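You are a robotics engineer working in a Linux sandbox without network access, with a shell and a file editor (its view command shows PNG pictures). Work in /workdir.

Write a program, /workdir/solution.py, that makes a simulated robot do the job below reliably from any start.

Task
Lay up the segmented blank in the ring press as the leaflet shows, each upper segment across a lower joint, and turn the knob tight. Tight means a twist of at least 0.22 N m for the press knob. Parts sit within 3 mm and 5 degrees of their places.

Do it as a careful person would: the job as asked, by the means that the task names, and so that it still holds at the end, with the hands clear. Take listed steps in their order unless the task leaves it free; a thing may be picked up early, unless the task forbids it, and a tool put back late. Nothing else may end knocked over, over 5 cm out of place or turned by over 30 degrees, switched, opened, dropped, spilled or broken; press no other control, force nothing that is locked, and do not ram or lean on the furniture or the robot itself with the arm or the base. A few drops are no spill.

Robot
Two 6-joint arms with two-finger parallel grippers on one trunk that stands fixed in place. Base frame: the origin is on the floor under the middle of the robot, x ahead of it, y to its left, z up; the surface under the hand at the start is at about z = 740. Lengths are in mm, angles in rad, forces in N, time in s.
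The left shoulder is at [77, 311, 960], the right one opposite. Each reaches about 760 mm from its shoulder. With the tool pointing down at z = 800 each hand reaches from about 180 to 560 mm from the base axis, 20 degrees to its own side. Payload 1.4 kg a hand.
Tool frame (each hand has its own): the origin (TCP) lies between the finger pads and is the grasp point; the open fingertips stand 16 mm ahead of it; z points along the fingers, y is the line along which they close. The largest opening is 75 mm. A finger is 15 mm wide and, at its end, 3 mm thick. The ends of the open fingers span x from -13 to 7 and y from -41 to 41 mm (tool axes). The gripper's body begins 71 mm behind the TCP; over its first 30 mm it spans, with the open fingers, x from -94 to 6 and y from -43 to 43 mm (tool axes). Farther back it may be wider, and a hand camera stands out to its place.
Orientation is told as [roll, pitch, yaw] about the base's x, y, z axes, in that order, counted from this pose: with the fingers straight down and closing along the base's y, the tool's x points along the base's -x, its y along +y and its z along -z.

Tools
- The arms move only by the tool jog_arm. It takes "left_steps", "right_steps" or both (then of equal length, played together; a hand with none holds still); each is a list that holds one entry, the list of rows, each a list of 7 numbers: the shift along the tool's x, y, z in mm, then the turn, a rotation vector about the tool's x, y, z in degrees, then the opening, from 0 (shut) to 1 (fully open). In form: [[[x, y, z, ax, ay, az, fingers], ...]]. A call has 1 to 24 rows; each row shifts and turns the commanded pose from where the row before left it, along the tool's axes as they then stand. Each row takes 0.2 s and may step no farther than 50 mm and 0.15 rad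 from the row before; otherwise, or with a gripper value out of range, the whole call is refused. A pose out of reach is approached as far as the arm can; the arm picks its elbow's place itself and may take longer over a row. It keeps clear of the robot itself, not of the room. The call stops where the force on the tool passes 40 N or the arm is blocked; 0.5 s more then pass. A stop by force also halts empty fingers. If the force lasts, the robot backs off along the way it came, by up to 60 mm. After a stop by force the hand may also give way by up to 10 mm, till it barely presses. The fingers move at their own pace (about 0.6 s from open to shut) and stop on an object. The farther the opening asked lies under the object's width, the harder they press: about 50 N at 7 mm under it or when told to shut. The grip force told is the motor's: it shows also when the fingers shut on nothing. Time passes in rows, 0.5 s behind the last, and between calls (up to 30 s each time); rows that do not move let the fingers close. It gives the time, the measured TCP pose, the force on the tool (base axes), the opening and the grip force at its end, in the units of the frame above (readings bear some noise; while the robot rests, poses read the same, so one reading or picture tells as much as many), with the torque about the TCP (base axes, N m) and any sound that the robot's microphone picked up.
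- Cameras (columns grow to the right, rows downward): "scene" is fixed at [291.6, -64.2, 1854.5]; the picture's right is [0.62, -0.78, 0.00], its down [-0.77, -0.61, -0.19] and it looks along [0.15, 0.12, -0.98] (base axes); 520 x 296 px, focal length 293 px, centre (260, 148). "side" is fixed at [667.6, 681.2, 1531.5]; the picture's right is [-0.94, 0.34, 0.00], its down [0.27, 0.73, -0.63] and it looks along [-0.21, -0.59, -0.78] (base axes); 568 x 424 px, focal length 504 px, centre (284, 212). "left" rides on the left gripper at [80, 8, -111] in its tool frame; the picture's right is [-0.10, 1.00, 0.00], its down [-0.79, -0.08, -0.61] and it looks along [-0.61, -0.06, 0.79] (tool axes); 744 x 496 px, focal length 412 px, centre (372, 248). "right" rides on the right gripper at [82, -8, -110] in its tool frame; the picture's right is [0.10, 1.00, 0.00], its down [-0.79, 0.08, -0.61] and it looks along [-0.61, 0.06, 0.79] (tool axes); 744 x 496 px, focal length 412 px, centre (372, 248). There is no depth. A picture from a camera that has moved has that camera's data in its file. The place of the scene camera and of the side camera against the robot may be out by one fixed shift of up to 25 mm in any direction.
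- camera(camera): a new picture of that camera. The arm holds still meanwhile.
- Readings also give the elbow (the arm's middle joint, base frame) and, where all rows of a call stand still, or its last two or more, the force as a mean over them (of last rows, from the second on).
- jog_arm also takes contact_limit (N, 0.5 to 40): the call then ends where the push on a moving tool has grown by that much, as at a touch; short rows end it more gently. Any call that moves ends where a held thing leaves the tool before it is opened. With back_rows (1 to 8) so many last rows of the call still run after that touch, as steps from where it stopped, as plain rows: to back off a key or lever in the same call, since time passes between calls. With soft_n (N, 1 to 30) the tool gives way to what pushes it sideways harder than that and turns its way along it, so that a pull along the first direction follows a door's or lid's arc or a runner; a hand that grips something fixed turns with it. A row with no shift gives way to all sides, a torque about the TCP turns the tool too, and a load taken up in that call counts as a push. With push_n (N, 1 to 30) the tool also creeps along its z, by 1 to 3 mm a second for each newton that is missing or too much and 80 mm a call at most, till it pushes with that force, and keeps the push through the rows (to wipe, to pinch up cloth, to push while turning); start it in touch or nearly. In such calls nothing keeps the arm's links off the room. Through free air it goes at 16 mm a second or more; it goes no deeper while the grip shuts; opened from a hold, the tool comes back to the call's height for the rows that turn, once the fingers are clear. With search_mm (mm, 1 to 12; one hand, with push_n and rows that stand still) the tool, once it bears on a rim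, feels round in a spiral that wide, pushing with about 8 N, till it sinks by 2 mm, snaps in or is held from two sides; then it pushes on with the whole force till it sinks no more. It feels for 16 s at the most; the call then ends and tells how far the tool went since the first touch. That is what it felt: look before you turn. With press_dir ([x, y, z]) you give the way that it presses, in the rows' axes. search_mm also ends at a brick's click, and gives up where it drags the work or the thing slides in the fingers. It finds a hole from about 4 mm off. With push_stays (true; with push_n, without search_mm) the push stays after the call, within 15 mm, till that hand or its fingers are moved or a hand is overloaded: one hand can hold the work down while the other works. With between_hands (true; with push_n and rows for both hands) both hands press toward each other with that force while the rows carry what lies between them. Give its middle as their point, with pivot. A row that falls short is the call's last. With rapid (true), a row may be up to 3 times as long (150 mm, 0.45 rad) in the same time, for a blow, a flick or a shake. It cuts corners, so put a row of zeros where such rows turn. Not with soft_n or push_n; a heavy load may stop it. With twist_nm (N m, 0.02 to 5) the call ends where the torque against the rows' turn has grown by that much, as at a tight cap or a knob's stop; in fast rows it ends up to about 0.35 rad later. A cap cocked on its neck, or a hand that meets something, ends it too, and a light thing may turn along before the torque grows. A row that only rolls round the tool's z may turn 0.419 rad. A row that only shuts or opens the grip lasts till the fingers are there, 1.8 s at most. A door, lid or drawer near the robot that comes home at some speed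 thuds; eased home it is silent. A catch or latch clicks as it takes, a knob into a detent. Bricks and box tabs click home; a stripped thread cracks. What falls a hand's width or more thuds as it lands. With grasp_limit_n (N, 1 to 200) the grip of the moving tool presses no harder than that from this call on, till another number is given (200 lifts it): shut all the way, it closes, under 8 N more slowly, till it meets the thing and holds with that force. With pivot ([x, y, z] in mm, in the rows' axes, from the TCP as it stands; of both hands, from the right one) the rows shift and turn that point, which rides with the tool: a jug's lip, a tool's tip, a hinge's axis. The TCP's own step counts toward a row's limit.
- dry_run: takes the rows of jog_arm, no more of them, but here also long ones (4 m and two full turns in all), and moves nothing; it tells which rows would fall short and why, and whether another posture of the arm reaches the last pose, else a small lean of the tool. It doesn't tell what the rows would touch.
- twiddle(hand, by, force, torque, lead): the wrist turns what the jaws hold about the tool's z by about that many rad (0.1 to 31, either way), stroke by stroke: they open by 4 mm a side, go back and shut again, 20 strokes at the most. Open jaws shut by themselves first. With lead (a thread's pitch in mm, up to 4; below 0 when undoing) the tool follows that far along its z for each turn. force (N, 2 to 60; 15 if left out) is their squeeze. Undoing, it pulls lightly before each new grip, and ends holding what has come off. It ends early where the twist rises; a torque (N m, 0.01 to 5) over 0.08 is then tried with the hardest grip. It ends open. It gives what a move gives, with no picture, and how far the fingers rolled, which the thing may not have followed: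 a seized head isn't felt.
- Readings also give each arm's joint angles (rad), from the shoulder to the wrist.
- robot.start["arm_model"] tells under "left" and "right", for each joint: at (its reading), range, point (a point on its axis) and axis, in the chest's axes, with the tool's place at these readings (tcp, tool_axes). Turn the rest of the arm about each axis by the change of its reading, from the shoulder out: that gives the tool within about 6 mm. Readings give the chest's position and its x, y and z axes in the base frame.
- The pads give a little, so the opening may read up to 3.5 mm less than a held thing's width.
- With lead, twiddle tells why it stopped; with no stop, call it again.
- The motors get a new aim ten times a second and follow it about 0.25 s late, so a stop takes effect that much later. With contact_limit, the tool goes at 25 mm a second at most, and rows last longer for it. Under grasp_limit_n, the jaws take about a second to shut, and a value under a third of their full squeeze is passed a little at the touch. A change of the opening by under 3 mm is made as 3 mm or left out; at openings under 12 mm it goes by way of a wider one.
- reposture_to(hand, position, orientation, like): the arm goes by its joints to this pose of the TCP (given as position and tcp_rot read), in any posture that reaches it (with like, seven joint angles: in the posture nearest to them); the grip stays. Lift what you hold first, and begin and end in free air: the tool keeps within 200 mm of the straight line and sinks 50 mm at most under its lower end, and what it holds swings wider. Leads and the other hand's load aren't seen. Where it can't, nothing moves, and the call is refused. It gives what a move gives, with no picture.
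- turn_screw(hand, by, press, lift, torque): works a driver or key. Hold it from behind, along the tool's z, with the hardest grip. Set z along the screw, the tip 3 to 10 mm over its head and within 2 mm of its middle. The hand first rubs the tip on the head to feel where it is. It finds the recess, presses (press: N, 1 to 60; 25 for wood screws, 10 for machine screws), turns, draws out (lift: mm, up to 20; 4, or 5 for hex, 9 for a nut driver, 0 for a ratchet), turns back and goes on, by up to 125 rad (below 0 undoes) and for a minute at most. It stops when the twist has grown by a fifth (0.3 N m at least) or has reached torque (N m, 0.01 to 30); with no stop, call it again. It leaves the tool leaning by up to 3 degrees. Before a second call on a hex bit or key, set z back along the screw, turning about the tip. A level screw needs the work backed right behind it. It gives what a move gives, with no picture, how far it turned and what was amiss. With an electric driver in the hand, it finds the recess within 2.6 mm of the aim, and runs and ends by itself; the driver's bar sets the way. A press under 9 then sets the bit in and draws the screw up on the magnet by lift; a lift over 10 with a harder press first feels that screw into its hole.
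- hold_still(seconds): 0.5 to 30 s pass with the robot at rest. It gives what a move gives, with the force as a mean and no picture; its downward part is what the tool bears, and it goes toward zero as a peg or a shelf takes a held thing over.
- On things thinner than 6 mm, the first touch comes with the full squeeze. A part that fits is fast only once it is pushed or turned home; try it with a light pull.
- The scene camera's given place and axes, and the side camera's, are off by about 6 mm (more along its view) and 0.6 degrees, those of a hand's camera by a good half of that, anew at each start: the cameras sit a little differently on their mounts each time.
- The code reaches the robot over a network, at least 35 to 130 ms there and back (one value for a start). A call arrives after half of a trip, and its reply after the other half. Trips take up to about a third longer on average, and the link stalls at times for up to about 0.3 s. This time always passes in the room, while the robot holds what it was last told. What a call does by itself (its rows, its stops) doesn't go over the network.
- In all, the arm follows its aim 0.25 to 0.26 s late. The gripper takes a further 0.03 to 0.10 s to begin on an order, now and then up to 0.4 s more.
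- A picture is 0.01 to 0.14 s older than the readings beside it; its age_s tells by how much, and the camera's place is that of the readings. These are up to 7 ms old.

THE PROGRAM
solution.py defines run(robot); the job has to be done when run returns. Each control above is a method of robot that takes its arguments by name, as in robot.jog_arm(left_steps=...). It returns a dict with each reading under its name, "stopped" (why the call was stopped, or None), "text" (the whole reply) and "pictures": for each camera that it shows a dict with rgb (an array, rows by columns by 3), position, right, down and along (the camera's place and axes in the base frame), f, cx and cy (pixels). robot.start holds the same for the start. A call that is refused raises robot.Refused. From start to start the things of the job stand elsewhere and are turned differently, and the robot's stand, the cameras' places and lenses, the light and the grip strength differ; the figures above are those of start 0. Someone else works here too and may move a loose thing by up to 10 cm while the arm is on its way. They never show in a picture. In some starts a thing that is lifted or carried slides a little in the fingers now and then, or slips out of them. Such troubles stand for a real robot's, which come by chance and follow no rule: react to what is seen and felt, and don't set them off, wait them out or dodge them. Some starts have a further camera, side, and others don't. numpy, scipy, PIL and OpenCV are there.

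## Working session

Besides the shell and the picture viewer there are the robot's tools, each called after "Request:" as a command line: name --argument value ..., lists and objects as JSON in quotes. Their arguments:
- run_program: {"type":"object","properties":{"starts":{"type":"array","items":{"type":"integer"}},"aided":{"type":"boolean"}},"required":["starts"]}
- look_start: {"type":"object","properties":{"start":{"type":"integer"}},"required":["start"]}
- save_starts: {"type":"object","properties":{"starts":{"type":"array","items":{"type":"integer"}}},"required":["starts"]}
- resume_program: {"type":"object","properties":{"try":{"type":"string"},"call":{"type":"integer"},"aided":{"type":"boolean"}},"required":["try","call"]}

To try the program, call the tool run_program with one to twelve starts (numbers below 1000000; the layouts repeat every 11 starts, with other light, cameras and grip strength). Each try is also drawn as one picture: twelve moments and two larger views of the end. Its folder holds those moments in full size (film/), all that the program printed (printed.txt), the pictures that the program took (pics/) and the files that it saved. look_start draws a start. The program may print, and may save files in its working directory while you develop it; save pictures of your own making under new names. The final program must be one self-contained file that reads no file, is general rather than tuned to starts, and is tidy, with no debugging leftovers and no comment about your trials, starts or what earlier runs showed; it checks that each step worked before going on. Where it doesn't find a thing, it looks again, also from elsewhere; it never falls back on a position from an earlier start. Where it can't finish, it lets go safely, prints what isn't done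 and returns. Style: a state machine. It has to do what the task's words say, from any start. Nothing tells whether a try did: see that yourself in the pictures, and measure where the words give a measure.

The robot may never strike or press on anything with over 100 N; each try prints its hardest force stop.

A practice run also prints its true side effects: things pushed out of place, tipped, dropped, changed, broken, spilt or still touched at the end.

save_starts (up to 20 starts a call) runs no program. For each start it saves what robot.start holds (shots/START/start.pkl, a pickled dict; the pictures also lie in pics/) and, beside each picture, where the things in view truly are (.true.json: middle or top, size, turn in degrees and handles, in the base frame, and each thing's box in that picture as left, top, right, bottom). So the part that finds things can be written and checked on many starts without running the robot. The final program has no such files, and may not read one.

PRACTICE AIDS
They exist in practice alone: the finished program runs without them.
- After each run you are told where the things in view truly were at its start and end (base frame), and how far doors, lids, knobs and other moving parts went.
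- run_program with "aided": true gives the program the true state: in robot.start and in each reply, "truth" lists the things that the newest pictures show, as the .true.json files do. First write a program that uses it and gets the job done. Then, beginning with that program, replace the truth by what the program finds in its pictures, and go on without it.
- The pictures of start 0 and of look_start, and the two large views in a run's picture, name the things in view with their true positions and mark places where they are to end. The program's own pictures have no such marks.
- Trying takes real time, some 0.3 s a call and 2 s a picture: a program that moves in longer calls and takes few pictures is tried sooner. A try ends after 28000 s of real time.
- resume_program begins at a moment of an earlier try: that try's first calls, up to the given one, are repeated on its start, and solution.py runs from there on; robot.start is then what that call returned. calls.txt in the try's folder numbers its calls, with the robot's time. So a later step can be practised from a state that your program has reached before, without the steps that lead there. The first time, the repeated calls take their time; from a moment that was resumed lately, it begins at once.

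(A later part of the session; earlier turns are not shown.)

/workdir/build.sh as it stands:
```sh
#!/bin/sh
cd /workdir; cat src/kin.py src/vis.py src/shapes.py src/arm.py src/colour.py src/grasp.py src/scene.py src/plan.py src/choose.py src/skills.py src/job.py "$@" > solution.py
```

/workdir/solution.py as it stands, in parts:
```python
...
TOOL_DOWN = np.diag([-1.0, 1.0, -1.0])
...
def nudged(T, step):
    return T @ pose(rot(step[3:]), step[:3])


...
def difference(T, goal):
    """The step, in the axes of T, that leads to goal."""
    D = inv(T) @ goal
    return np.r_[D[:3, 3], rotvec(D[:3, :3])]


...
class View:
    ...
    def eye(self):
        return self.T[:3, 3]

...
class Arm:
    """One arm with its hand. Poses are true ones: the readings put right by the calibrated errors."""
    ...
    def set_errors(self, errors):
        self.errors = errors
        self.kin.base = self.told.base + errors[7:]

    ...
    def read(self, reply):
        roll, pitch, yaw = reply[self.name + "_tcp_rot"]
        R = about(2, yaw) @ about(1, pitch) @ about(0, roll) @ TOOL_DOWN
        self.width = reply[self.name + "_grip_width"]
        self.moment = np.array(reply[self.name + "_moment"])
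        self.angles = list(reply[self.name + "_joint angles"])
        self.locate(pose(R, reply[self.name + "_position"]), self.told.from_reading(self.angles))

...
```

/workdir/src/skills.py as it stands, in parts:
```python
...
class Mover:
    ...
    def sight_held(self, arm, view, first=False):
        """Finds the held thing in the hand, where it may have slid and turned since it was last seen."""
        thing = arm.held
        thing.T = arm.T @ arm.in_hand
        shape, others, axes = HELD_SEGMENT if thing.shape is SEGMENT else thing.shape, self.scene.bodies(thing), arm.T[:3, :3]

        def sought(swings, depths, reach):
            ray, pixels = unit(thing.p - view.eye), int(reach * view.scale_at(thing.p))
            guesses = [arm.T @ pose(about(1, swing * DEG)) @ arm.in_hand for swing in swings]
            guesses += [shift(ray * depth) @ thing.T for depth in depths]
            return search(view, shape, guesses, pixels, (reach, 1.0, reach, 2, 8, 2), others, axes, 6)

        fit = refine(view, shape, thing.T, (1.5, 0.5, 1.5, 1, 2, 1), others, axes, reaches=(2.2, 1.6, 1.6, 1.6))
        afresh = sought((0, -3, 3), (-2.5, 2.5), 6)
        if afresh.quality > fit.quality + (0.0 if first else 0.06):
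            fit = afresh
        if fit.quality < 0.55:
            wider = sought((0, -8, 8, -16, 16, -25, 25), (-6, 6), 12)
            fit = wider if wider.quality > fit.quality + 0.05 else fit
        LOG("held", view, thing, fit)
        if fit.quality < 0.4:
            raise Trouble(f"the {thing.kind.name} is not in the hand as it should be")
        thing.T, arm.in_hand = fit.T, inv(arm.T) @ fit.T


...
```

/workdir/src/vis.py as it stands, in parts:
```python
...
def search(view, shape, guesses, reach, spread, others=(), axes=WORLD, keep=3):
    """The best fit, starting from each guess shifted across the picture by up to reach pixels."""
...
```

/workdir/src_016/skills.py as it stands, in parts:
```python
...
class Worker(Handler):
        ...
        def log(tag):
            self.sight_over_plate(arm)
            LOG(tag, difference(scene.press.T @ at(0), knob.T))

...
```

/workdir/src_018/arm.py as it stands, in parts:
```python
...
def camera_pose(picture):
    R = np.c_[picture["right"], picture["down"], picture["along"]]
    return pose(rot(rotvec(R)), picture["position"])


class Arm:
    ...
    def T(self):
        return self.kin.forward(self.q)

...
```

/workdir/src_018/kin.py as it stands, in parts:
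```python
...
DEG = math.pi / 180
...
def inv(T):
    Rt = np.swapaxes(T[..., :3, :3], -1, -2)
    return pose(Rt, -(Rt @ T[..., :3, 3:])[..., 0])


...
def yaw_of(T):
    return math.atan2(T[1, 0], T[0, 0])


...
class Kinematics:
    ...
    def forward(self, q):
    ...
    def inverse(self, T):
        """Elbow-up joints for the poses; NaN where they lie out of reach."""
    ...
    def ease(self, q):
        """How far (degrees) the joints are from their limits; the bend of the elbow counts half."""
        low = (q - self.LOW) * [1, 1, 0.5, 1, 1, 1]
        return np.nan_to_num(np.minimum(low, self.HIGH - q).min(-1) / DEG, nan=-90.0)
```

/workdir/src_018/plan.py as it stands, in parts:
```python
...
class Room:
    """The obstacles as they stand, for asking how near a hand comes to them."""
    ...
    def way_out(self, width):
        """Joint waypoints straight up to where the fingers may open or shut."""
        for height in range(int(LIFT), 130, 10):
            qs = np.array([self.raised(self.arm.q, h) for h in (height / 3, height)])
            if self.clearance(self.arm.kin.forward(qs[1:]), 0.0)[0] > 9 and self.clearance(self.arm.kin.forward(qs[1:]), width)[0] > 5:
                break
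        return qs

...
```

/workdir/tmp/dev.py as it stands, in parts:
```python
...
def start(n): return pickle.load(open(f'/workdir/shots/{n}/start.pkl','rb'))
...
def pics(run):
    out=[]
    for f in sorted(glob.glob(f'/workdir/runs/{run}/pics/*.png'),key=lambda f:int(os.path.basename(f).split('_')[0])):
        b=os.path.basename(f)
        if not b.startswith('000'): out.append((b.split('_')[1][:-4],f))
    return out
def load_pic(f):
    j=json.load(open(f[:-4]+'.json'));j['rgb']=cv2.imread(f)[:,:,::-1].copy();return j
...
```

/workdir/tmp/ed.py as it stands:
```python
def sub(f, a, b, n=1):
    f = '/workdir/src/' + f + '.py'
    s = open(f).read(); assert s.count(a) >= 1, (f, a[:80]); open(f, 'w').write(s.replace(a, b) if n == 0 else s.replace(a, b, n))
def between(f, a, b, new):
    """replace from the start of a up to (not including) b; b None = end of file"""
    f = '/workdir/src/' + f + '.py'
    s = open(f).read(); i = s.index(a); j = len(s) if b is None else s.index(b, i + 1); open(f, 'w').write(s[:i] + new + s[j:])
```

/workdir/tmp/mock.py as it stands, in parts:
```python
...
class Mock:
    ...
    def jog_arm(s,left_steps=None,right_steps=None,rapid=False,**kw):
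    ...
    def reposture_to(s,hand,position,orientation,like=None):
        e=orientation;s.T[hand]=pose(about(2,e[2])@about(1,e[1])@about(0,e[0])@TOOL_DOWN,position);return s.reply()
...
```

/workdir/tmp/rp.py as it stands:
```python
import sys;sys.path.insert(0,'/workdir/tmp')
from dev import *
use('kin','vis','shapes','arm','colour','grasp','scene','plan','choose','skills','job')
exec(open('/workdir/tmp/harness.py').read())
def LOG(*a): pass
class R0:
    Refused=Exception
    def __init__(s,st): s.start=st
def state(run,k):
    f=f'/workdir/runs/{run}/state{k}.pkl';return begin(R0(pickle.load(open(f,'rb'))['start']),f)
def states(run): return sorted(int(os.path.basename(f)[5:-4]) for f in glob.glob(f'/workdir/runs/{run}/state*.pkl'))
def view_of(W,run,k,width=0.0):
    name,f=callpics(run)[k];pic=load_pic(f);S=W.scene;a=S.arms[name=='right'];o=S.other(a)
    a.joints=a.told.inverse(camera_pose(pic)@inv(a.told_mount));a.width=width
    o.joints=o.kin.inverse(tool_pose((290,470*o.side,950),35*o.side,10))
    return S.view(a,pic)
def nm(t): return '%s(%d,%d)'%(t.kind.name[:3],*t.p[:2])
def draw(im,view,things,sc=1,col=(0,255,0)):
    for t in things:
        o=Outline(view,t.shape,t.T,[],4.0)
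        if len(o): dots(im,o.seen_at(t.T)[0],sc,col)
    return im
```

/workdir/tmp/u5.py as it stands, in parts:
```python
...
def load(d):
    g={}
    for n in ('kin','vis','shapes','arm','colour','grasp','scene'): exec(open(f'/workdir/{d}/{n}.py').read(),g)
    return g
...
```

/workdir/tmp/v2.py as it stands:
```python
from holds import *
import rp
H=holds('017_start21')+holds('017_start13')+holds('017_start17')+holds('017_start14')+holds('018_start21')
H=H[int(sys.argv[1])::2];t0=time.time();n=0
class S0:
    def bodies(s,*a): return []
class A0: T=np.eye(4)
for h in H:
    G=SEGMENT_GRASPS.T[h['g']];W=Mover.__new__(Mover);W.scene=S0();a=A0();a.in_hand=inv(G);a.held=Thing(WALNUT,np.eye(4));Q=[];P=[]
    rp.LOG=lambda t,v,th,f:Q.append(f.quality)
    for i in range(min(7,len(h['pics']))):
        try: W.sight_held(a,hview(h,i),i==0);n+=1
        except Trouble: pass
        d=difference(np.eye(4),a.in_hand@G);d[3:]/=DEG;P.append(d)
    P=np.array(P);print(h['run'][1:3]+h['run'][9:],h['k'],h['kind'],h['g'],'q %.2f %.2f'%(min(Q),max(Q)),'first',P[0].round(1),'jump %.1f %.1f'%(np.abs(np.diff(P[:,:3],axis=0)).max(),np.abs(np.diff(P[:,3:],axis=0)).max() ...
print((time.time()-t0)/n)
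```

View /workdir/tmp/m.png

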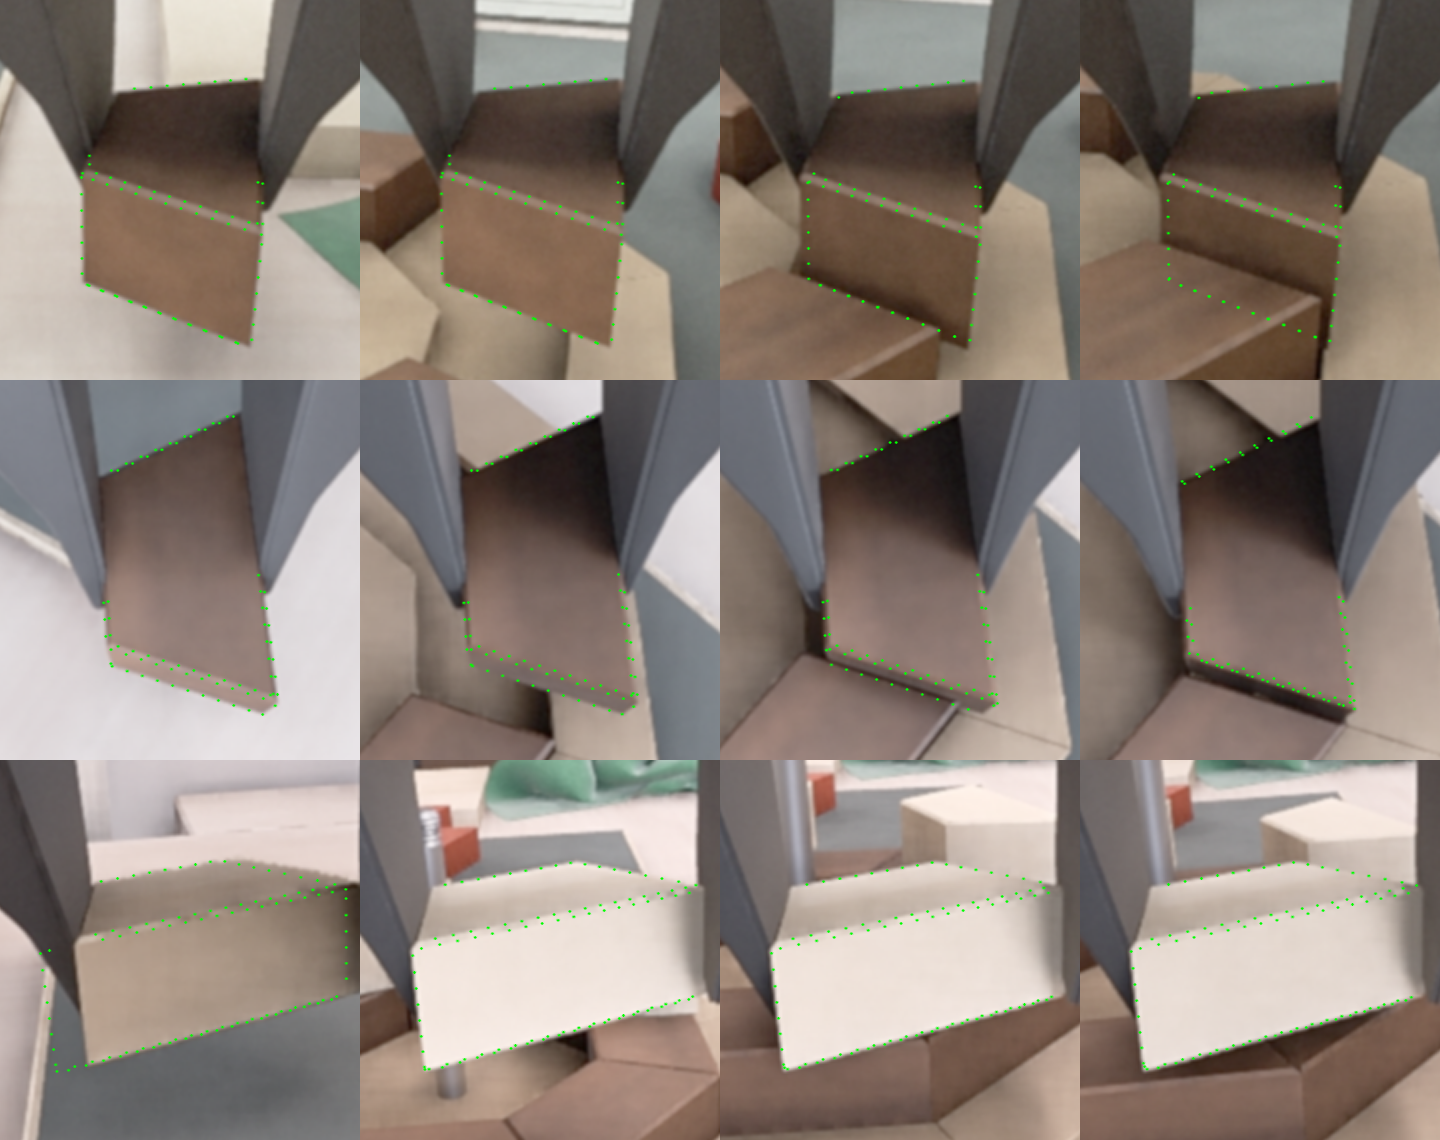

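```bash
cd /workdir/tmp && python3 - <<'E'
from ed import *
sub('skills','''            return search(view, shape, guesses, pixels, (reach, 1.0, reach, 2, 8, 2), others, axes, 6)
''','''            fits = [search(view, shape, [guess], pixels, (reach, 1.0, reach, 2, 8, 2), others, axes) for guess in guesses]
            return max(fits, key=lambda fit: fit.quality - 0.02 * ((fit.T - thing.T)[:3, 3] @ axes[:, 1]) ** 2)
''')
sub('skills','(0.0 if first else 0.06)','(0.0 if first else 0.1)')
E
export OMP_NUM_THREADS=1 OPENBLAS_NUM_THREADS=1; (python3 v2.py 0 > /tmp/a.txt & python3 v2.py 1 > /tmp/b.txt; wait); tail -qn1 /tmp/a.txt;  cat /tmp/a.txt /tmp/b.txt | awk '$(NF-1)>0.7' | cut -c1-120;  grep -v "press q\|saved\|state \|laid q\|fits\|held q" ../runs/018_start21/log.txt | cut -c1-150 | sed -n 45,175p
```

```text
0.09826160621161413
1713 259 wal 16 q 0.56 0.89 first [ 1.4 -0.1 -0.7 -0.2  0.8 -0. ] jump 5.5 1.9
1717 252 wal 11 q 0.56 0.68 first [ 0.9 -0.   1.6 -0.1  1.7  0.2] jump 1.8 8.3
1717 437 map 18 q 0.72 0.79 first [-0.4  0.1 -0.7 -0.7 -0.4 -0.6] jump 1.0 1.3
1714 513 wal 18 q 0.46 0.76 first [ 4.8 -0.1 -1.9 -0.5 -0.2  1.3] jump 1.0 0.4
1714 620 map 37 q 0.61 0.79 first [-6.3  4.8 -3.7  0.9  0.1  1. ] jump 4.7 1.9
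1717 697 map 19 q 0.63 0.72 first [-1.3 -0.3  3.7 -0.8  1.  -0.2] jump 1.8 3.0
[507 851s] hold [-2.2  2.6  4.9  4.1  1.2 -1.5] [0.3, -4.1, -0.5, -2.2, -0.5, 1.2]
[511 855s] hold [-2.   0.1  5.6  3.2  1.5 -0.4] [-0.2, -0.5, -0.8, -1.8, -0.7, 0.4]
[515 858s] hold [-1.3 -1.2  5.3  2.8  1.4  0. ] [-1.1, 1.5, -0.7, -1.6, -0.6, -0.0]
[520 862s] landed [ 0.5 -3.4  0.2 -0.   0.1  1.3]
[522 864s] hold [-0.8 -4.4  2.1 -0.2  0.2  1.5] [0.6, 6.5, 1.0, 0.0, -0.0, -1.2]
[524 866s] hold [-1.8  2.6  6.4  4.2  1.  -1.2] [-0.9, -4.4, -1.3, -2.3, -0.2, 1.0]
[528 869s] hold [-0.5 -3.   1.1  0.2  0.1  1.3] [0.4, 4.7, 1.5, -0.2, -0.0, -1.1]
[531 872s] hold [-1.4 -1.1  4.5  0.5  0.9  0. ] [-0.2, 0.8, -0.2, -0.4, -0.3, -0.0]
[534 875s] landed [-0.1 -0.6  0.4  0.8  0.2  0.1]
[534 875s] rel [-0.1 -0.2  0.4  0.8  0.2  0.1]
[536 876s] LAID map 11 [-0.2 -0.2 -0.1 -0.4 -0.   0.1] True
[537 879s] pick map [667. 221. 760.] left 28 12
[539 883s] refit q0.88 s1.00 d[ 1.2  2.3 -1.5  0.5 -0.2 -0.2]
[543 890s] at grasp [-2.3  0.5 -1.5  0.5 -0.2 -0.2]
[544 892s] width 48.80
[551 903s] hold [-1.3 -0.6  7.9 -1.6  0.3 -0.5] [-0.5, 2.9, -1.8, 1.1, 0.2, 0.4]
[555 908s] hold [-1.3  1.8  8.4 -0.9  0.8 -1.1] [-0.8, -0.7, -2.1, 0.8, -0.2, 0.9]
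[559 911s] hold [ 0.6  1.2  2.4  0.3 -1.3 -1.5] [-1.1, -1.2, 1.0, -0.1, 1.1, 1.3]
[563 914s] hold [-1.6 -2.   4.8 -1.7 -0.2 -0.4] [1.4, 4.1, -0.3, 1.0, 0.4, 0.3]
[567 919s] hold [-1.  -0.2  7.9 -0.4 -0.9 -1.2] [-0.4, 2.5, -1.8, 0.5, 1.2, 1.0]
[571 922s] hold [-2.6  0.   6.5 -0.7 -0.6 -0.6] [2.7, 1.7, -1.1, 0.6, 0.8, 0.5]
[576 927s] landed [-1.5 -3.8  1.7 -3.3 -0.9  0.4]
[578 928s] hold [-2.  -0.7  6.3 -1.  -1.2 -0.5] [2.1, 2.8, -1.0, 0.7, 1.3, 0.4]
[582 931s] hold [-3.1  0.4 10.  -3.1 -0.4 -0.2] [2.3, 1.3, -2.9, 1.9, 0.9, 0.1]
[586 935s] hold [-1.3  0.3  6.4 -0.7 -1.4 -1.5] [0.8, 1.1, -1.0, 0.6, 1.5, 1.2]
[590 938s] hold [-0.8  0.1  5.7 -2.9 -1.8 -0.4] [0.3, 0.4, -0.6, 1.7, 1.7, 0.3]
[594 943s] hold [-1.8  1.9  9.  -0.7 -1.7 -2. ] [1.0, -0.8, -2.3, 0.7, 1.8, 1.7]
[598 947s] hold [-1.5 -0.7  5.  -1.8 -2.3 -1.4] [2.1, 1.7, -0.3, 1.1, 2.0, 1.1]
[603 951s] landed [-4.3 -0.3  2.6 -4.4 -2.1 -0.3]
[605 952s] hold [-7.1  2.6 14.4 -3.5 -1.6 -0.5] [8.3, -1.4, -5.0, 2.3, 2.0, 0.4]
[609 958s] hold [-4.3 -0.5  7.9 -4.5 -2.  -1.6] [5.7, 1.1, -1.7, 2.5, 2.0, 1.3]
[613 962s] hold [ 1.5 -4.3  4.7 -5.4 -3.8 -1.6] [-2.2, 6.1, 0.0, 2.8, 3.2, 1.4]
[617 967s] hold [-0.9 -0.9  9.9 -4.8 -3.6 -1.7] [0.0, 2.3, -2.6, 2.8, 3.3, 1.4]
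[621 972s] hold [-1.  -1.   3.3 -4.9 -4.2 -2. ] [2.4, 0.2, 0.7, 2.6, 3.4, 1.7]
[625 976s] hold [-3.5  0.7  3.  -4.8 -3.4 -2.5] [6.3, -2.6, 0.8, 2.5, 2.8, 2.0]
[630 980s] landed [-5.7  6.   5.  -3.4 -3.  -3.1]
[632 982s] hold [-4.5  5.1  2.1 -3.6 -3.4 -3.4] [8.3, -9.9, 1.2, 1.9, 2.7, 2.8]
[636 986s] hold [-0.8 -1.6  3.4 -5.1 -4.3 -2.1] [2.1, 1.1, 0.7, 2.7, 3.4, 1.8]
[640 990s] hold [-3.6  3.2 16.2 -3.5 -3.1 -2.7] [2.5, -2.2, -5.8, 2.4, 3.3, 2.2]
[644 994s] hold [-2.6 -1.8 12.6 -5.  -3.8 -2.2] [2.1, 4.5, -3.9, 3.0, 3.6, 1.8]
[648 999s] hold [ 1.5 -2.2  3.7 -5.7 -3.9 -1.6] [-1.9, 2.0, 0.6, 3.0, 3.2, 1.3]
[652 1004s] hold [-2.   0.1  3.2 -5.7 -3.9 -2. ] [4.1, -1.9, 0.8, 3.0, 3.1, 1.7]
[657 1008s] landed [-2.9  0.6  2.8 -3.2 -4.4 -1.9]
[657 1008s] rel [-2.9  0.9  2.8 -3.2 -4.4 -1.9]
[659 1010s] LAID map 12 [-0.   1.7 -0.4  0.3 -0.1 -2.5] True
[660 1012s] pick map [699. 109. 760.] left 29 None
[662 1017s] refit q0.52 s1.00 d[-0.6  1.8 -0.7  0.7 -0.5 -0.5]
[664 1021s] at grasp [-2.6 -0.7  0.6  0.  -0.7  0. ]
[665 1022s] width 48.80
[673 1033s] refit q0.88 s1.00 d[-0.9  1.1 -1.8  1.   0.1 -0.2]
[673 1033s] STAGED map [605. 206. 758.]
[673 1033s] pick map [605. 206. 758.] left 7 9
[675 1037s] refit q0.93 s1.00 d[ 1.  -2.1 -0.3 -1.  -0.6 -0.7]
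[679 1043s] at grasp [ 7.4 -3.2  2.8  0.3  0.7 -0.3]
[680 1044s] width 27.20
[684 1048s] press? 0.18
[684 1048s] TROUBLE the press is not where it was
[691 1061s] refit q0.94 s1.00 d[ 3.1  0.6 -2.   0.3 -0.4  0.3]
[691 1061s] STAGED map [608. 180. 758.]
[697 1072s] press? 0.23
[699 1076s] press? 0.23
[701 1079s] press? 0.22
[704 1088s] press? 0.27
[706 1091s] press? 0.26
[713 1111s] at grasp [-20.8   1.1 -10.5  -0.2  -4.    0.8]
[714 1112s] width 7.00
[717 1119s] press? 0.24
[717 1119s] DRAWN [-12.   -4.2  -0.1   0.2  -0.2  -9.9]
[719 1124s] press? 0.44
[719 1124s] DRAWN [-5.1 -1.1 -1.3 -0.3  0.4 -5.3]
[721 1127s] press? 0.54
[721 1127s] DRAWN [-7.  -3.  -1.   0.  -0.6 -4.4]
[723 1132s] DRAWN [-6.   2.4 -0.4 -0.4 -0.1 -2. ]
[725 1134s] press? 0.39
[725 1134s] TROUBLE the press is not where it was
[730 1144s] pick map [607. 178. 759.] left 7 9
[732 1148s] refit q0.94 s1.00 d[ 0.4 -0.2 -1.  -0.  -0.1  0. ]
[736 1155s] at grasp [ 2.8 -1.   0.7  0.8  0.3 -0.2]
[737 1156s] width 27.00
[743 1164s] hold [-2.9 -0.2  1.7 -0.2  0.3  0.3] [5.3, 0.9, 1.3, 0.2, -0.3, -0.2]
[747 1168s] hold [-0.2 -2.2  2.5 -0.8 -0.8 -0.3] [1.5, 4.2, 0.9, 0.5, 0.5, 0.3]
[749 1169s] hold [-0.3 -0.5  2.4 -0.3 -0.7 -0.1] [1.5, 1.5, 1.0, 0.2, 0.4, 0.1]
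[753 1173s] hold [-1.1  0.6  2.3  0.6 -1.3  0.1] [2.9, -0.1, 1.0, -0.2, 0.8, -0.1]
[757 1177s] hold [-1.5 -0.5  2.1  0.3 -1.6  0.8] [3.6, 1.7, 1.1, -0.1, 1.1, -0.7]
[761 1180s] hold [-0.9 -0.4  2.4  0.6 -2.1 -0. ] [2.8, 1.5, 1.0, -0.2, 1.5, 0.0]
[766 1184s] landed [-0.2  0.2  2.4  0.9 -2.6 -0. ]
[768 1186s] hold [-2.5 -2.2  2.6  0.8 -2.8  0. ] [5.8, 4.6, 0.9, -0.3, 2.0, -0.0]
[772 1189s] hold [-1.3 -0.9  2.6  1.  -3.1  0.4] [3.9, 2.7, 0.9, -0.4, 2.2, -0.3]
[776 1193s] hold [-0.5 -0.5  2.7  1.1 -3.4  0.3] [2.7, 1.9, 0.9, -0.5, 2.5, -0.2]
[780 1196s] hold [-0.  -0.1  2.7  1.4 -3.7  0.1] [1.9, 1.3, 0.9, -0.6, 2.7, -0.0]
[784 1199s] hold [ 1.  -0.1  3.1  1.3 -4.1  0.1] [0.5, 1.5, 0.7, -0.6, 3.0, -0.1]
[788 1203s] hold [ 1.4  0.6  2.8  1.5 -4.2  0.2] [-0.2, 0.2, 0.9, -0.7, 3.1, -0.2]
[793 1208s] landed [ 2.   1.2  2.8  1.7 -4.4  0.3]
[795 1209s] hold [ 2.4  1.   2.4  1.6 -4.   0.4] [-2.1, -0.6, 1.1, -0.7, 3.0, -0.3]
[799 1212s] hold [-0.8  0.   2.9  1.9 -4.2  0.1] [3.5, 1.3, 0.8, -0.8, 3.0, -0.1]
[803 1216s] hold [-1.3 -1.3  3.2  1.  -4.1  0.4] [4.4, 3.5, 0.7, -0.4, 3.0, -0.4]
[807 1219s] hold [-1.6  0.5  3.   1.6 -4.1  0.6] [4.8, 0.5, 0.8, -0.7, 3.0, -0.5]
[811 1223s] hold [-0.7  1.1  2.7  2.6 -3.6  0.5] [3.1, -0.4, 0.9, -1.2, 2.7, -0.4]
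[815 1226s] hold [-0.9 -0.9  2.8  1.9 -3.7  0.3] [3.3, 2.9, 0.9, -0.8, 2.7, -0.3]
[820 1230s] landed [-0.6 -0.7  2.7  1.9 -3.8  0.3]
[822 1232s] hold [-0.7 -0.7  2.8  2.  -3.8  0.3] [3.0, 2.5, 0.9, -0.9, 2.8, -0.3]
[826 1235s] hold [-1.   0.   2.8  2.2 -3.7  0.4] [3.5, 1.4, 0.9, -1.0, 2.7, -0.3]
[830 1238s] hold [ 0.3  0.4  2.9  2.1 -4.1  0.4] [1.4, 0.7, 0.9, -1.0, 3.0, -0.3]
[834 1242s] hold [-2.  -1.4  3.2  1.2 -3.3  0.5] [5.3, 3.8, 0.6, -0.5, 2.4, -0.4]
[838 1246s] hold [-0.6  1.   2.8  2.2 -3.8  0.3] [2.9, -0.3, 0.9, -1.0, 2.8, -0.3]
[842 1250s] hold [-0.1  0.6  2.8  1.9 -4.   0.3] [2.2, 0.3, 0.9, -0.9, 2.9, -0.2]
[847 1254s] landed [ 1.7  1.3  2.7  1.9 -4.4  0.3]
[847 1254s] rel [ 1.7  1.6  2.7  1.9 -4.4  0.3]
[849 1255s] LAID map 9 [ 3.8  1.4  0.4  0.  -0.  -0.2] True
[850 1258s] pick map [570.  61. 793.] left 7 9
[852 1260s] refit q0.89 s0.87 d[ 2.4 -1.  -0.5  0.  -0.7 -1.7]
[854 1262s] refit q0.88 s0.86 d[ 0.   0.  -0.  -0.1  0.  -0. ]
[857 1267s] at grasp [ 0.1  1.1 -0.   0.4 -0.  -0.2]
[858 1268s] width 27.00
[864 1275s] hold [-2.6 -3.5  1.7 -1.   0.3  0.1] [4.8, 6.1, 1.3, 0.6, -0.3, -0.1]
[868 1279s] hold [-4.8 -0.1  1.9  0.8  0.1 -0. ] [8.6, 1.1, 1.2, -0.3, -0.2, 0.0]
[872 1282s] hold [-1.8  1.6  2.3  0.9 -1.5  0.2] [4.3, -1.7, 1.0, -0.4, 1.1, -0.1]
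[876 1286s] hold [ 0.3  1.1  2.5  0.5 -2.5  0.2] [1.1, -0.9, 0.9, -0.2, 1.7, -0.1]
[880 1290s] hold [-2.7 -1.2  3.   0.2 -3.   0.1] [6.5, 3.0, 0.7, -0.0, 2.1, -0.1]
[884 1294s] hold [-1.1 -0.1  2.8  0.8 -3.2  0.8] [3.8, 1.3, 0.8, -0.3, 2.3, -0.6]
[889 1298s] landed [ 0.   0.9  2.7  1.  -3.6  0.9]
[891 1299s] hold [ 0.2  1.1  3.   1.1 -3.6  0.9] [1.8, -0.6, 0.7, -0.4, 2.6, -0.7]
[895 1302s] hold [ 0.2  0.9  3.   1.1 -3.8  0.3] [1.9, -0.2, 0.7, -0.5, 2.8, -0.3]
[899 1306s] hold [ 0.9  1.4  3.   1.1 -4.2  0.3] [0.8, -1.0, 0.7, -0.4, 3.0, -0.2]
[903 1310s] hold [ 0.2  0.3  3.3  0.8 -4.2  0. ] [2.1, 0.8, 0.6, -0.3, 3.0, -0.0]
[907 1313s] hold [ 1.1  1.3  3.2  0.9 -4.7  0.5] [0.7, -0.9, 0.6, -0.3, 3.4, -0.4]
[911 1316s] hold [ 1.8  1.8  3.2  0.7 -5.1  0.4] [-0.4, -1.8, 0.6, -0.3, 3.7, -0.4]
[916 1321s] landed [ 4.1  3.2  2.7  0.9 -4.6  0.5]
[918 1322s] hold [ 3.7  2.8  3.   0.9 -4.6  0.5] [-3.7, -3.5, 0.7, -0.4, 3.4, -0.4]
[922 1326s] hold [-0.9 -0.6  3.5  0.7 -5.   0.2] [4.3, 2.3, 0.5, -0.3, 3.7, -0.2]
[926 1330s] hold [-0.1  0.3  2.9  1.8 -4.7  0.1] [2.6, 0.8, 0.8, -0.8, 3.5, -0.1]
```

```bash
cd /workdir && ls runs/018_start21 | grep -v "^v0\|^v1\|state" ; sed -n 548,556p runs/018_start21/calls.txt | cut -c1-600; ls runs/018_start21/pics | head -4; cat runs/018_start21/pics/$(ls runs/018_start21/pics | grep json | sed -n 20p); ls tmp | tr '\n' ' '
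```

```text
calls.txt
film
film.png
log.txt
pics
printed.txt
solution.py
548 900.2 s jog_arm
549 900.3 s camera
550 902.7 s jog_arm
551 902.8 s camera
552 904.5 s jog_arm
553 906.2 s jog_arm
554 907.8 s jog_arm
555 907.9 s camera
556 909.0 s jog_arm
1002_left.json
1002_left.png
1004_left.json
1004_left.png
{"position": [518.7, 203.3, 827.8], "right": [0.954, 0.2921, 0.0668], "down": [-0.0114, -0.1875, 0.9822], "along": [0.2995, -0.9378, -0.1755], "f": 411.6, "cx": 372.0, "cy": 248.0, "age_s": 0.018}D.pkl a3.py b1.py b10.py b11.py b12.py b13.py b2.py b3.py b4.py b5.py b6.py b7.py b8.py b9.py c1.py c2.py cal.pkl dev.py e1.py e10.py e11.py e12.py e13.py e2.py e3.py e4.py e5.py e6.py e7.py e8.py e9.py ed.py ed1.py f1.py f2.py g1.py harness.py holds.py k0.py k1.py k2.py kin_old.py lg.sh lm.py m.png m0.png m2.png m8.png mock.py mont.py o1.txt o2.txt off.py off0.pkl off1.pkl off10.pkl off2.pkl off3.pkl off4.pkl off5.pkl off6.pkl off7.pkl off8.pkl off9.pkl p1.py p2.py p3.py plot.py q1.py q2.py q3.py q4.py q5.py q6.py q7.py q8.py r1.py r18.py r2.py rp.py s1.py s2.py scene0.pkl scene1.pkl scene10.pkl scene2.pkl scene3.pkl scene4.pkl scene5.pkl scene6.pkl scene7.pkl scene8.pkl scene9.pkl show.py sv.py t1.py u1.py u10.py u11.py u12.py u13.py u2.py u3.py u4.py u5.py u6.py u7.py u8.py u9.py v1.py v2.py v3.py v4.py v5.py x1.py x2.py 
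```

```bash
cd /workdir/tmp && cat > v4.py <<'E'
from rp import *
run='018_start21';P=pics(run);c=[int(l.split()[0]) for l in open(f'/workdir/runs/{run}/calls.txt') if 'camera' in l];cp=dict(zip(c[len(c)-len(P):],P))
W=state(run,660);S=W.scene;a=S.arms[0];print('press',S.press.p,yaw_of(S.press.T)/DEG);print('after',a.q/DEG,a.T[:3,3],a.ease(a.q))
a.joints=a.told.inverse(camera_pose(load_pic(cp[659][1]))@inv(a.told_mount));print('before',a.q/DEG,a.T[:3,3],a.ease(a.q),a.width)
qs=Room(S,a).way_out(a.width);print(qs/DEG,a.kin.forward(qs)[:,:3,3])
for k in (551,555,559,563,567,571,576,578,582,586,590,594,598,603,605,609,613,617,621,625):
    a.joints=a.told.inverse(camera_pose(load_pic(cp[k][1]))@inv(a.told_mount));print(k,a.joints/DEG,a.T[:3,3])
E
python3 v4.py
```

```text
press [502.5  53.5 749.1] -0.9839863402489848
after [-23.9  70.7  34.1  68.6 -40.5  64.7] [509.5  14.3 816.5] 10.164479251928741
before [-24.   75.1  29.   67.  -40.1  64.7] [523.    8.4 799.4] 7.646575822263065 64.8
[[-24.   75.3  26.3  69.5 -40.1  64.7]
 [-24.   70.8  30.3  70.  -40.1  64.7]] [[523.    8.4 810. ]
 [517.5  10.9 831.4]]
551 [-24.8  62.5  50.1  51.8 -37.7  64.5] [527.9   6.5 817. ]
555 [-24.7  62.4  50.2  51.4 -38.1  64.9] [529.2   5.8 817.6]
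559 [-24.5  63.2  49.6  52.  -38.1  64.2] [528.2   7.9 812.9]
563 [-24.7  62.7  49.5  52.6 -36.5  63.5] [528.5  10.8 815.7]
567 [-24.6  62.8  49.1  52.9 -37.3  64. ] [529.    9.4 818.2]
571 [-24.7  63.2  48.5  52.9 -36.9  63.4] [530.    8.6 817. ]
576 [-24.6  63.9  48.2  53.4 -36.9  63.4] [527.8  10.3 810.9]
578 [-24.6  63.7  47.4  53.9 -36.9  63.4] [530.1  10.1 816.5]
582 [-24.6  64.1  46.1  54.9 -37.2  63.7] [530.8   8.4 819.9]
586 [-24.7  64.5  46.   55.2 -37.5  64.5] [529.2   8.1 816.5]
590 [-24.5  65.8  43.8  56.6 -38.   63.9] [529.5   7.7 815. ]
594 [-24.5  65.8  42.8  57.6 -37.8  65.1] [531.2   8.3 819. ]
598 [-24.5  66.6  41.9  58.4 -37.3  64.4] [529.9   9.7 815.1]
603 [-24.5  69.2  37.5  60.9 -37.3  64.4] [532.3   9.2 811.6]
605 [-24.4  69.4  34.6  62.8 -37.3  64.4] [536.1   8.3 823.4]
609 [-24.5  70.8  32.9  64.9 -37.4  65.8] [531.8   9.  817.2]
613 [-24.4  72.5  30.4  67.8 -38.4  66.3] [525.9  10.  813.7]
617 [-24.4  74.6  25.2  70.6 -38.6  66.1] [528.8   7.8 818.7]
621 [-24.5  76.5  22.9  71.6 -38.9  66.7] [528.2   7.2 812.2]
625 [-24.5  77.7  20.4  72.7 -38.8  67.4] [529.7   6.2 811.8]
```

```bash
cd /workdir && grep -h -i -o ".\{0,160\}\(short\|out of reach\|commanded\).\{0,200\}" runs/*/printed.txt runs/*/log.txt | sed 's/[0-9.]\+/N/g' | sort | uniq -c | sort -rn | head -20; cat tmp/mock.py | head -80; ls runs/010*/ runs/012_start0 | head -60
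```

```text
     20 [N Ns] TROUBLE the walnut segment is out of reach
      2 stopped in row N (right hand): the force on the tool changed by as much as was asked; the commanded pose now lies on the row's line, as far along as the tool got [N, -N, N]
      1 [N Ns] TWIST the right arm stopped: stopped in row N (right hand): the torque grew by the amount asked; the commanded pose is now the measured one [ N -N  N  -N -N -N] [N  N -N]
      1 [N Ns] TWIST the right arm stopped: stopped in row N (right hand): the torque grew by the amount asked; the commanded pose is now the measured one [ -N  -N   -N  -N   N -N ] [N N N]
      1 [N Ns] TWIST the right arm stopped: stopped in row N (right hand): the torque grew by the amount asked; the commanded pose is now the measured one [  N  -N   N  -N  -N -N] [ -N   N -N]
      1 [N Ns] TWIST the left arm stopped: stopped in row N (left hand): the torque grew by the amount asked; the commanded pose is now the measured one [-N  -N  N -N -N  -N] [ N  N -N]
import sys,pickle,runpy,os,numpy as np,math
sys.path.insert(0,'/workdir/src')
from kin import *
class Mock:
    class Refused(Exception): pass
    def __init__(s,n):
        s.start=pickle.load(open(f'/workdir/shots/{n}/start.pkl','rb'));s.t=0;s.calls=0;s.pics=0
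        s.K={'left':Kinematics(1),'right':Kinematics(-1)};s.T={};s.w={};s.q={};s.M={}
        for h in s.K:
            e=s.start[h+'_tcp_rot'];s.T[h]=pose(about(2,e[2])@about(1,e[1])@about(0,e[0])@TOOL_DOWN,s.start[h+'_position']);s.w[h]=75
            p=s.start['pictures'][h];s.M[h]=inv(s.T[h])@pose(np.c_[p['right'],p['down'],p['along']],p['position'])
    def reply(s):
        r=dict(stopped=None,text='',time=s.t,pictures={});s.calls+=1
        for h,k in s.K.items():
            q=k.inverse(s.T[h]);e=Rotation.from_matrix(s.T[h][:3,:3]@TOOL_DOWN).as_euler('xyz')
            r.update({h+'_position':list(s.T[h][:3,3]),h+'_tcp_rot':list(e),h+'_wrist_force':[0,0,0],h+'_moment':[0,0,0],h+'_grip_width':s.w[h],h+'_finger_force':0,
              h+'_joint angles':[-k.side*q[0],q[1],0,q[2],q[3],k.side*q[4]+math.pi/2,-k.side*q[5]]})
        return r
    def jog_arm(s,left_steps=None,right_steps=None,rapid=False,**kw):
        for h,st in (('left',left_steps),('right',right_steps)):
            if st is None: continue
            assert 1<=len(st[0])<=24;n=len(st[0]);f=3 if rapid else 1
            for row in st[0]:
                assert np.linalg.norm(row[:3])<=50*f and np.radians(np.linalg.norm(row[3:6]))<=.15*f and 0<=row[6]<=1,row
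                s.T[h]=s.T[h]@pose(rot(np.radians(row[3:6])),row[:3]);s.w[h]=row[6]*75
                q=s.K[h].inverse(s.T[h])
                if s.K[h].ease(q)<0: print('MOCK: out of range',h,s.T[h][:3,3],q)
        s.t+=.2*n+.6
        return s.reply()
    def reposture_to(s,hand,position,orientation,like=None):
        e=orientation;s.T[hand]=pose(about(2,e[2])@about(1,e[1])@about(0,e[0])@TOOL_DOWN,position);return s.reply()
    def hold_still(s,seconds): s.t+=seconds;return s.reply()
    def camera(s,camera):
        s.pics+=1;p=dict(s.start['pictures'][camera])
        if camera in s.M: C=s.T[camera]@s.M[camera];p.update(position=C[:3,3],right=C[:3,0],down=C[:3,1],along=C[:3,2])
        return dict(stopped=None,text='',pictures={camera:p})
if __name__=='__main__':
    os.makedirs('/tmp/mock',exist_ok=True);os.chdir('/tmp/mock')
    for n in sys.argv[1:]:
        m=Mock(int(n));runpy.run_path('/workdir/solution.py')['run'](m);print('mock',n,'t',m.t,'calls',m.calls,'pics',m.pics)
runs/010_start0/:
calls.txt
film
film.png
pics
printed.txt
pulse.pkl
solution.py

runs/010_start3/:
calls.txt
film
film.png
pics
printed.txt
pulse.pkl
solution.py

runs/010_start7/:
calls.txt
film
film.png
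pics
printed.txt
pulse.pkl
solution.py

runs/012_start0:
calls.txt
film
film.png
log.pkl
pics
printed.txt
solution.py
```

```bash
cd /workdir && python3 - <<'E'
import pickle
for f in ('runs/010_start0/pulse.pkl','runs/012_start0/log.pkl'):
    D=pickle.load(open(f,'rb'))
    print(type(D), list(D.keys()) if isinstance(D,dict) else (len(D),D[0]))
D=pickle.load(open('shots/0/start.pkl','rb'));print(D.keys());print(D['text'][:1500])
E
grep -h -i "dry\|reach" runs/00*/printed.txt | cut -c1-400 | head -12
```

```text
<class 'list'> (150, {'k': 0, 'q': [array([-0.21017014,  0.73456627,  1.22804455,  0.58757246,  0.11160473,
       -0.16450864]), array([ 0.20232124,  0.73713025,  1.22973795,  0.58789145, -0.10806373,
        0.18169546])], 'amp': [array([ 0.01008976,  0.        , -0.02831759,  0.03408667, -0.01391041,
        0.        ]), array([ 0.        ,  0.        ,  0.        ,  0.01541605,  0.        ,
       -0.01402071])], 'q1': [array([-0.21132384,  0.73403169,  1.22674466,  0.58940669,  0.10979536,
       -0.16418033]), array([ 0.20180617,  0.7362275 ,  1.22982897,  0.5883805 , -0.10627129,
        0.1818551 ])], 'q2': [array([-0.21078963,  0.7339324 ,  1.22661632,  0.58941843,  0.1097761 ,
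       -0.16391699]), array([ 0.20140301,  0.73666458,  1.22953807,  0.58800288, -0.10624999,
        0.18166302])]})
<class 'dict'> ['cal', 'survey', 'taps', 'P', 'off', 'mount']
dict_keys(['stopped', 'text', 'time', 'left_position', 'left_tcp_rot', 'left_wrist_force', 'left_moment', 'left_grip_width', 'left_finger_force', 'left_joint angles', 'left_elbow', 'right_position', 'right_tcp_rot', 'right_wrist_force', 'right_moment', 'right_grip_width', 'right_finger_force', 'right_joint angles', 'right_elbow', 'chest position', 'chest axes', 'pictures', 'arm_model'])
time: 0.0
left_position: [265.3, 458.3, 965.4]
left_tcp_rot: [0.0, 0.014, 0.009]
left_wrist_force: [-0.9, -0.1, -0.4]
left_moment: [0.02, 0.0, -0.03]
left_grip_width: 75.0
left_finger_force: 0.0
left_joint angles: [-0.564, 0.101, 0.0, 1.778, 1.272, 1.578, -0.555]
left_elbow: [100.0, 325.1, 1223.0]
right_position: [309.8, -118.6, 967.9]
right_tcp_rot: [0.009, 0.004, 0.016]
right_wrist_force: [0.0, 0.1, 0.7]
right_moment: [0.06, -0.04, -0.01]
right_grip_width: 75.0
right_finger_force: 0.0
right_joint angles: [0.55, 0.281, 0.0, 1.553, 1.307, 1.562, 0.536]
right_elbow: [139.1, -251.0, 1214.2]
chest position: [-0.1, 0.0, 960.0]
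chest axes: [[1.0, 0.0, 0.0], [0.0, 1.0, 0.0], [0.0, 0.0, 1.0]]
```

```bash
cd /workdir && cat > tmp/e14.py <<'E'
def run(robot):
    n = int(os.getcwd().split('start')[-1].split('_')[0].split('/')[0]); rng = np.random.default_rng(n)
    arms = [Arm(robot, 'left'), Arm(robot, 'right')]; D = []; TX = open('texts.txt', 'w')
    for a in arms: a.set_errors(np.zeros(10))
    def extra(r): return ' | '.join(l for l in r['text'].split('\n') if not l.startswith(('left_', 'right_', 'chest')))
    def both(aims, tag, **kw):
        rows = []
        for a, A in zip(arms, aims):
            R = []
            for goal in a.told.forward(np.array(A)):
                st = difference(a.command, goal); R.append([*st[:3].tolist(), *(st[3:] / DEG).tolist(), 0.5]); a.command = nudged(a.command, st)
            rows.append(R)
        q0 = [a.q for a in arms]; r = robot.jog_arm(left_steps=[rows[0]], right_steps=[rows[1]], **kw)
        for a in arms: a.read(r)
        D.append(dict(tag=tag, q0=q0, aims=aims, q1=[a.q for a in arms], t=r['time'])); TX.write(tag + ' ' + extra(r) + '\n'); TX.flush(); return r
    def goto(qs):
        m = int(max(np.abs(q - a.q).max() for q, a in zip(qs, arms)) / (4.0 * DEG)) + 2
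        for i in range(0, m, 20): both([np.linspace(a.q, q, m - i + 1)[1:21] for q, a in zip(qs, arms)], 'goto')
        both([[a.q] for a in arms], 'rest')
    def mirror(q): q = np.array(q) * DEG; return [q, q * [-1, 1, 1, 1, -1, -1]]
    def tap(steps, tag):
        A = []; anyheld = (np.abs(steps) > 0.8 * DEG).any()
        for a, st in zip(arms, steps):
            ways = np.sign(st); up = (st > 0).astype(int); J = np.arange(6); held = np.abs(st) > 0.8 * DEG
            pulse = ways * (a.threshold[up, J] + np.abs(st) / a.GAIN); lead = np.where(held, st + ways * a.lead[up, J], 0.0)
            A.append(a.q + np.array([lead] * (3 * anyheld) + [np.where(held, lead, pulse), st]))
        both(A, tag, rapid=True)
    def resync(a):
        e = Rotation.from_matrix(a.reading[:3, :3] @ TOOL_DOWN).as_euler('xyz'); q0 = a.q; a.command = a.reading
        r = robot.reposture_to(hand=a.name, position=a.reading[:3, 3].tolist(), orientation=e.tolist(), like=a.angles); a.read(r)
        TX.write('resync %s %s %s\n' % (extra(r), r['time'], ((a.q - q0) / DEG).round(2)))
    def shoulder(k, tag):
        for i in range(k): tap(np.array([np.eye(6)[1] * 0.4 * DEG * (-1) ** i] * 2), tag)
    goto(mirror((8, 20, 80, 60, 0, 0)))
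    far = mirror((8, 62, 34, 68, -30, 50)); goto(far); shoulder(4, 'far0')
    try: TX.write('dry0 ' + extra(robot.dry_run(left_steps=[[[0, 0, 0, 0, 0, 0, .5]]])) + '\n')
    except Exception as e: TX.write('dry0 %r\n' % e)
    if n % 2:
        a = arms[0]; out = a.command[:3, :3].T @ np.array([math.cos(8 * DEG), math.sin(8 * DEG), 0])
        try: TX.write('dry1 ' + extra(robot.dry_run(left_steps=[[[*(out * 30).tolist(), 0, 0, 0, .5]]])) + '\n')
        except Exception as e: TX.write('dry1 %r\n' % e)
        st = mirror((8, 71, 15, 78, -30, 50)); both([np.linspace(a.q, q, 8) for a, q in zip(arms, st)], 'stretch')
    else:
        st = mirror((8, 50, 50, 92, -30, 50)); both([np.linspace(a.q, q, 12) for a, q in zip(arms, st)], 'limit')
    goto(far); shoulder(4, 'far1')
    for a in arms: resync(a)
    shoulder(4, 'far2')
    for nominal in ((8, 54, 50, 52, -35, 60), (8, 45, 62, 42, 25, -40), (8, 30, 85, 45, 0, 10)):
        qs = mirror(nominal); goto(qs)
        for i in range(36):
            size = np.where(rng.random((2, 6)) < (0.5 if i % 4 == 3 else 0), rng.uniform(.8, 2.5, (2, 6)), rng.uniform(.05, .8, (2, 6))) * DEG
            sign = np.sign(np.array([q - a.q for q, a in zip(qs, arms)]) / DEG + rng.normal(0, 1.5, (2, 6)))
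            tap(size * sign * (rng.random((2, 6)) < .6), 'tap')
        pickle.dump(D, open('taps.pkl', 'wb'))
    goto(far); shoulder(4, 'far3'); pickle.dump(D, open('taps.pkl', 'wb'))
E
./build.sh tmp/harness.py tmp/e14.py && mkdir -p /tmp/mock/start1 && cd /tmp/mock/start1 && python3 - <<'E'
import sys;sys.path.insert(0,'/workdir/tmp')
import mock,runpy,numpy as np
m=mock.Mock(1);m.dry_run=lambda **k:dict(text='x');g=runpy.run_path('/workdir/solution.py');g['run'](m);print(m.calls,m.t)
import pickle;D=pickle.load(open('taps.pkl','rb'));K=g['Kinematics'](1)
P=np.array([K.forward(d['q1'][0])[:3,3] for d in D]);print(P.min(0),P.max(0))
E
```

```text
142 170.99999999999991
[458.9 299.7 860.6] [632.1 424.8 983.7]
```

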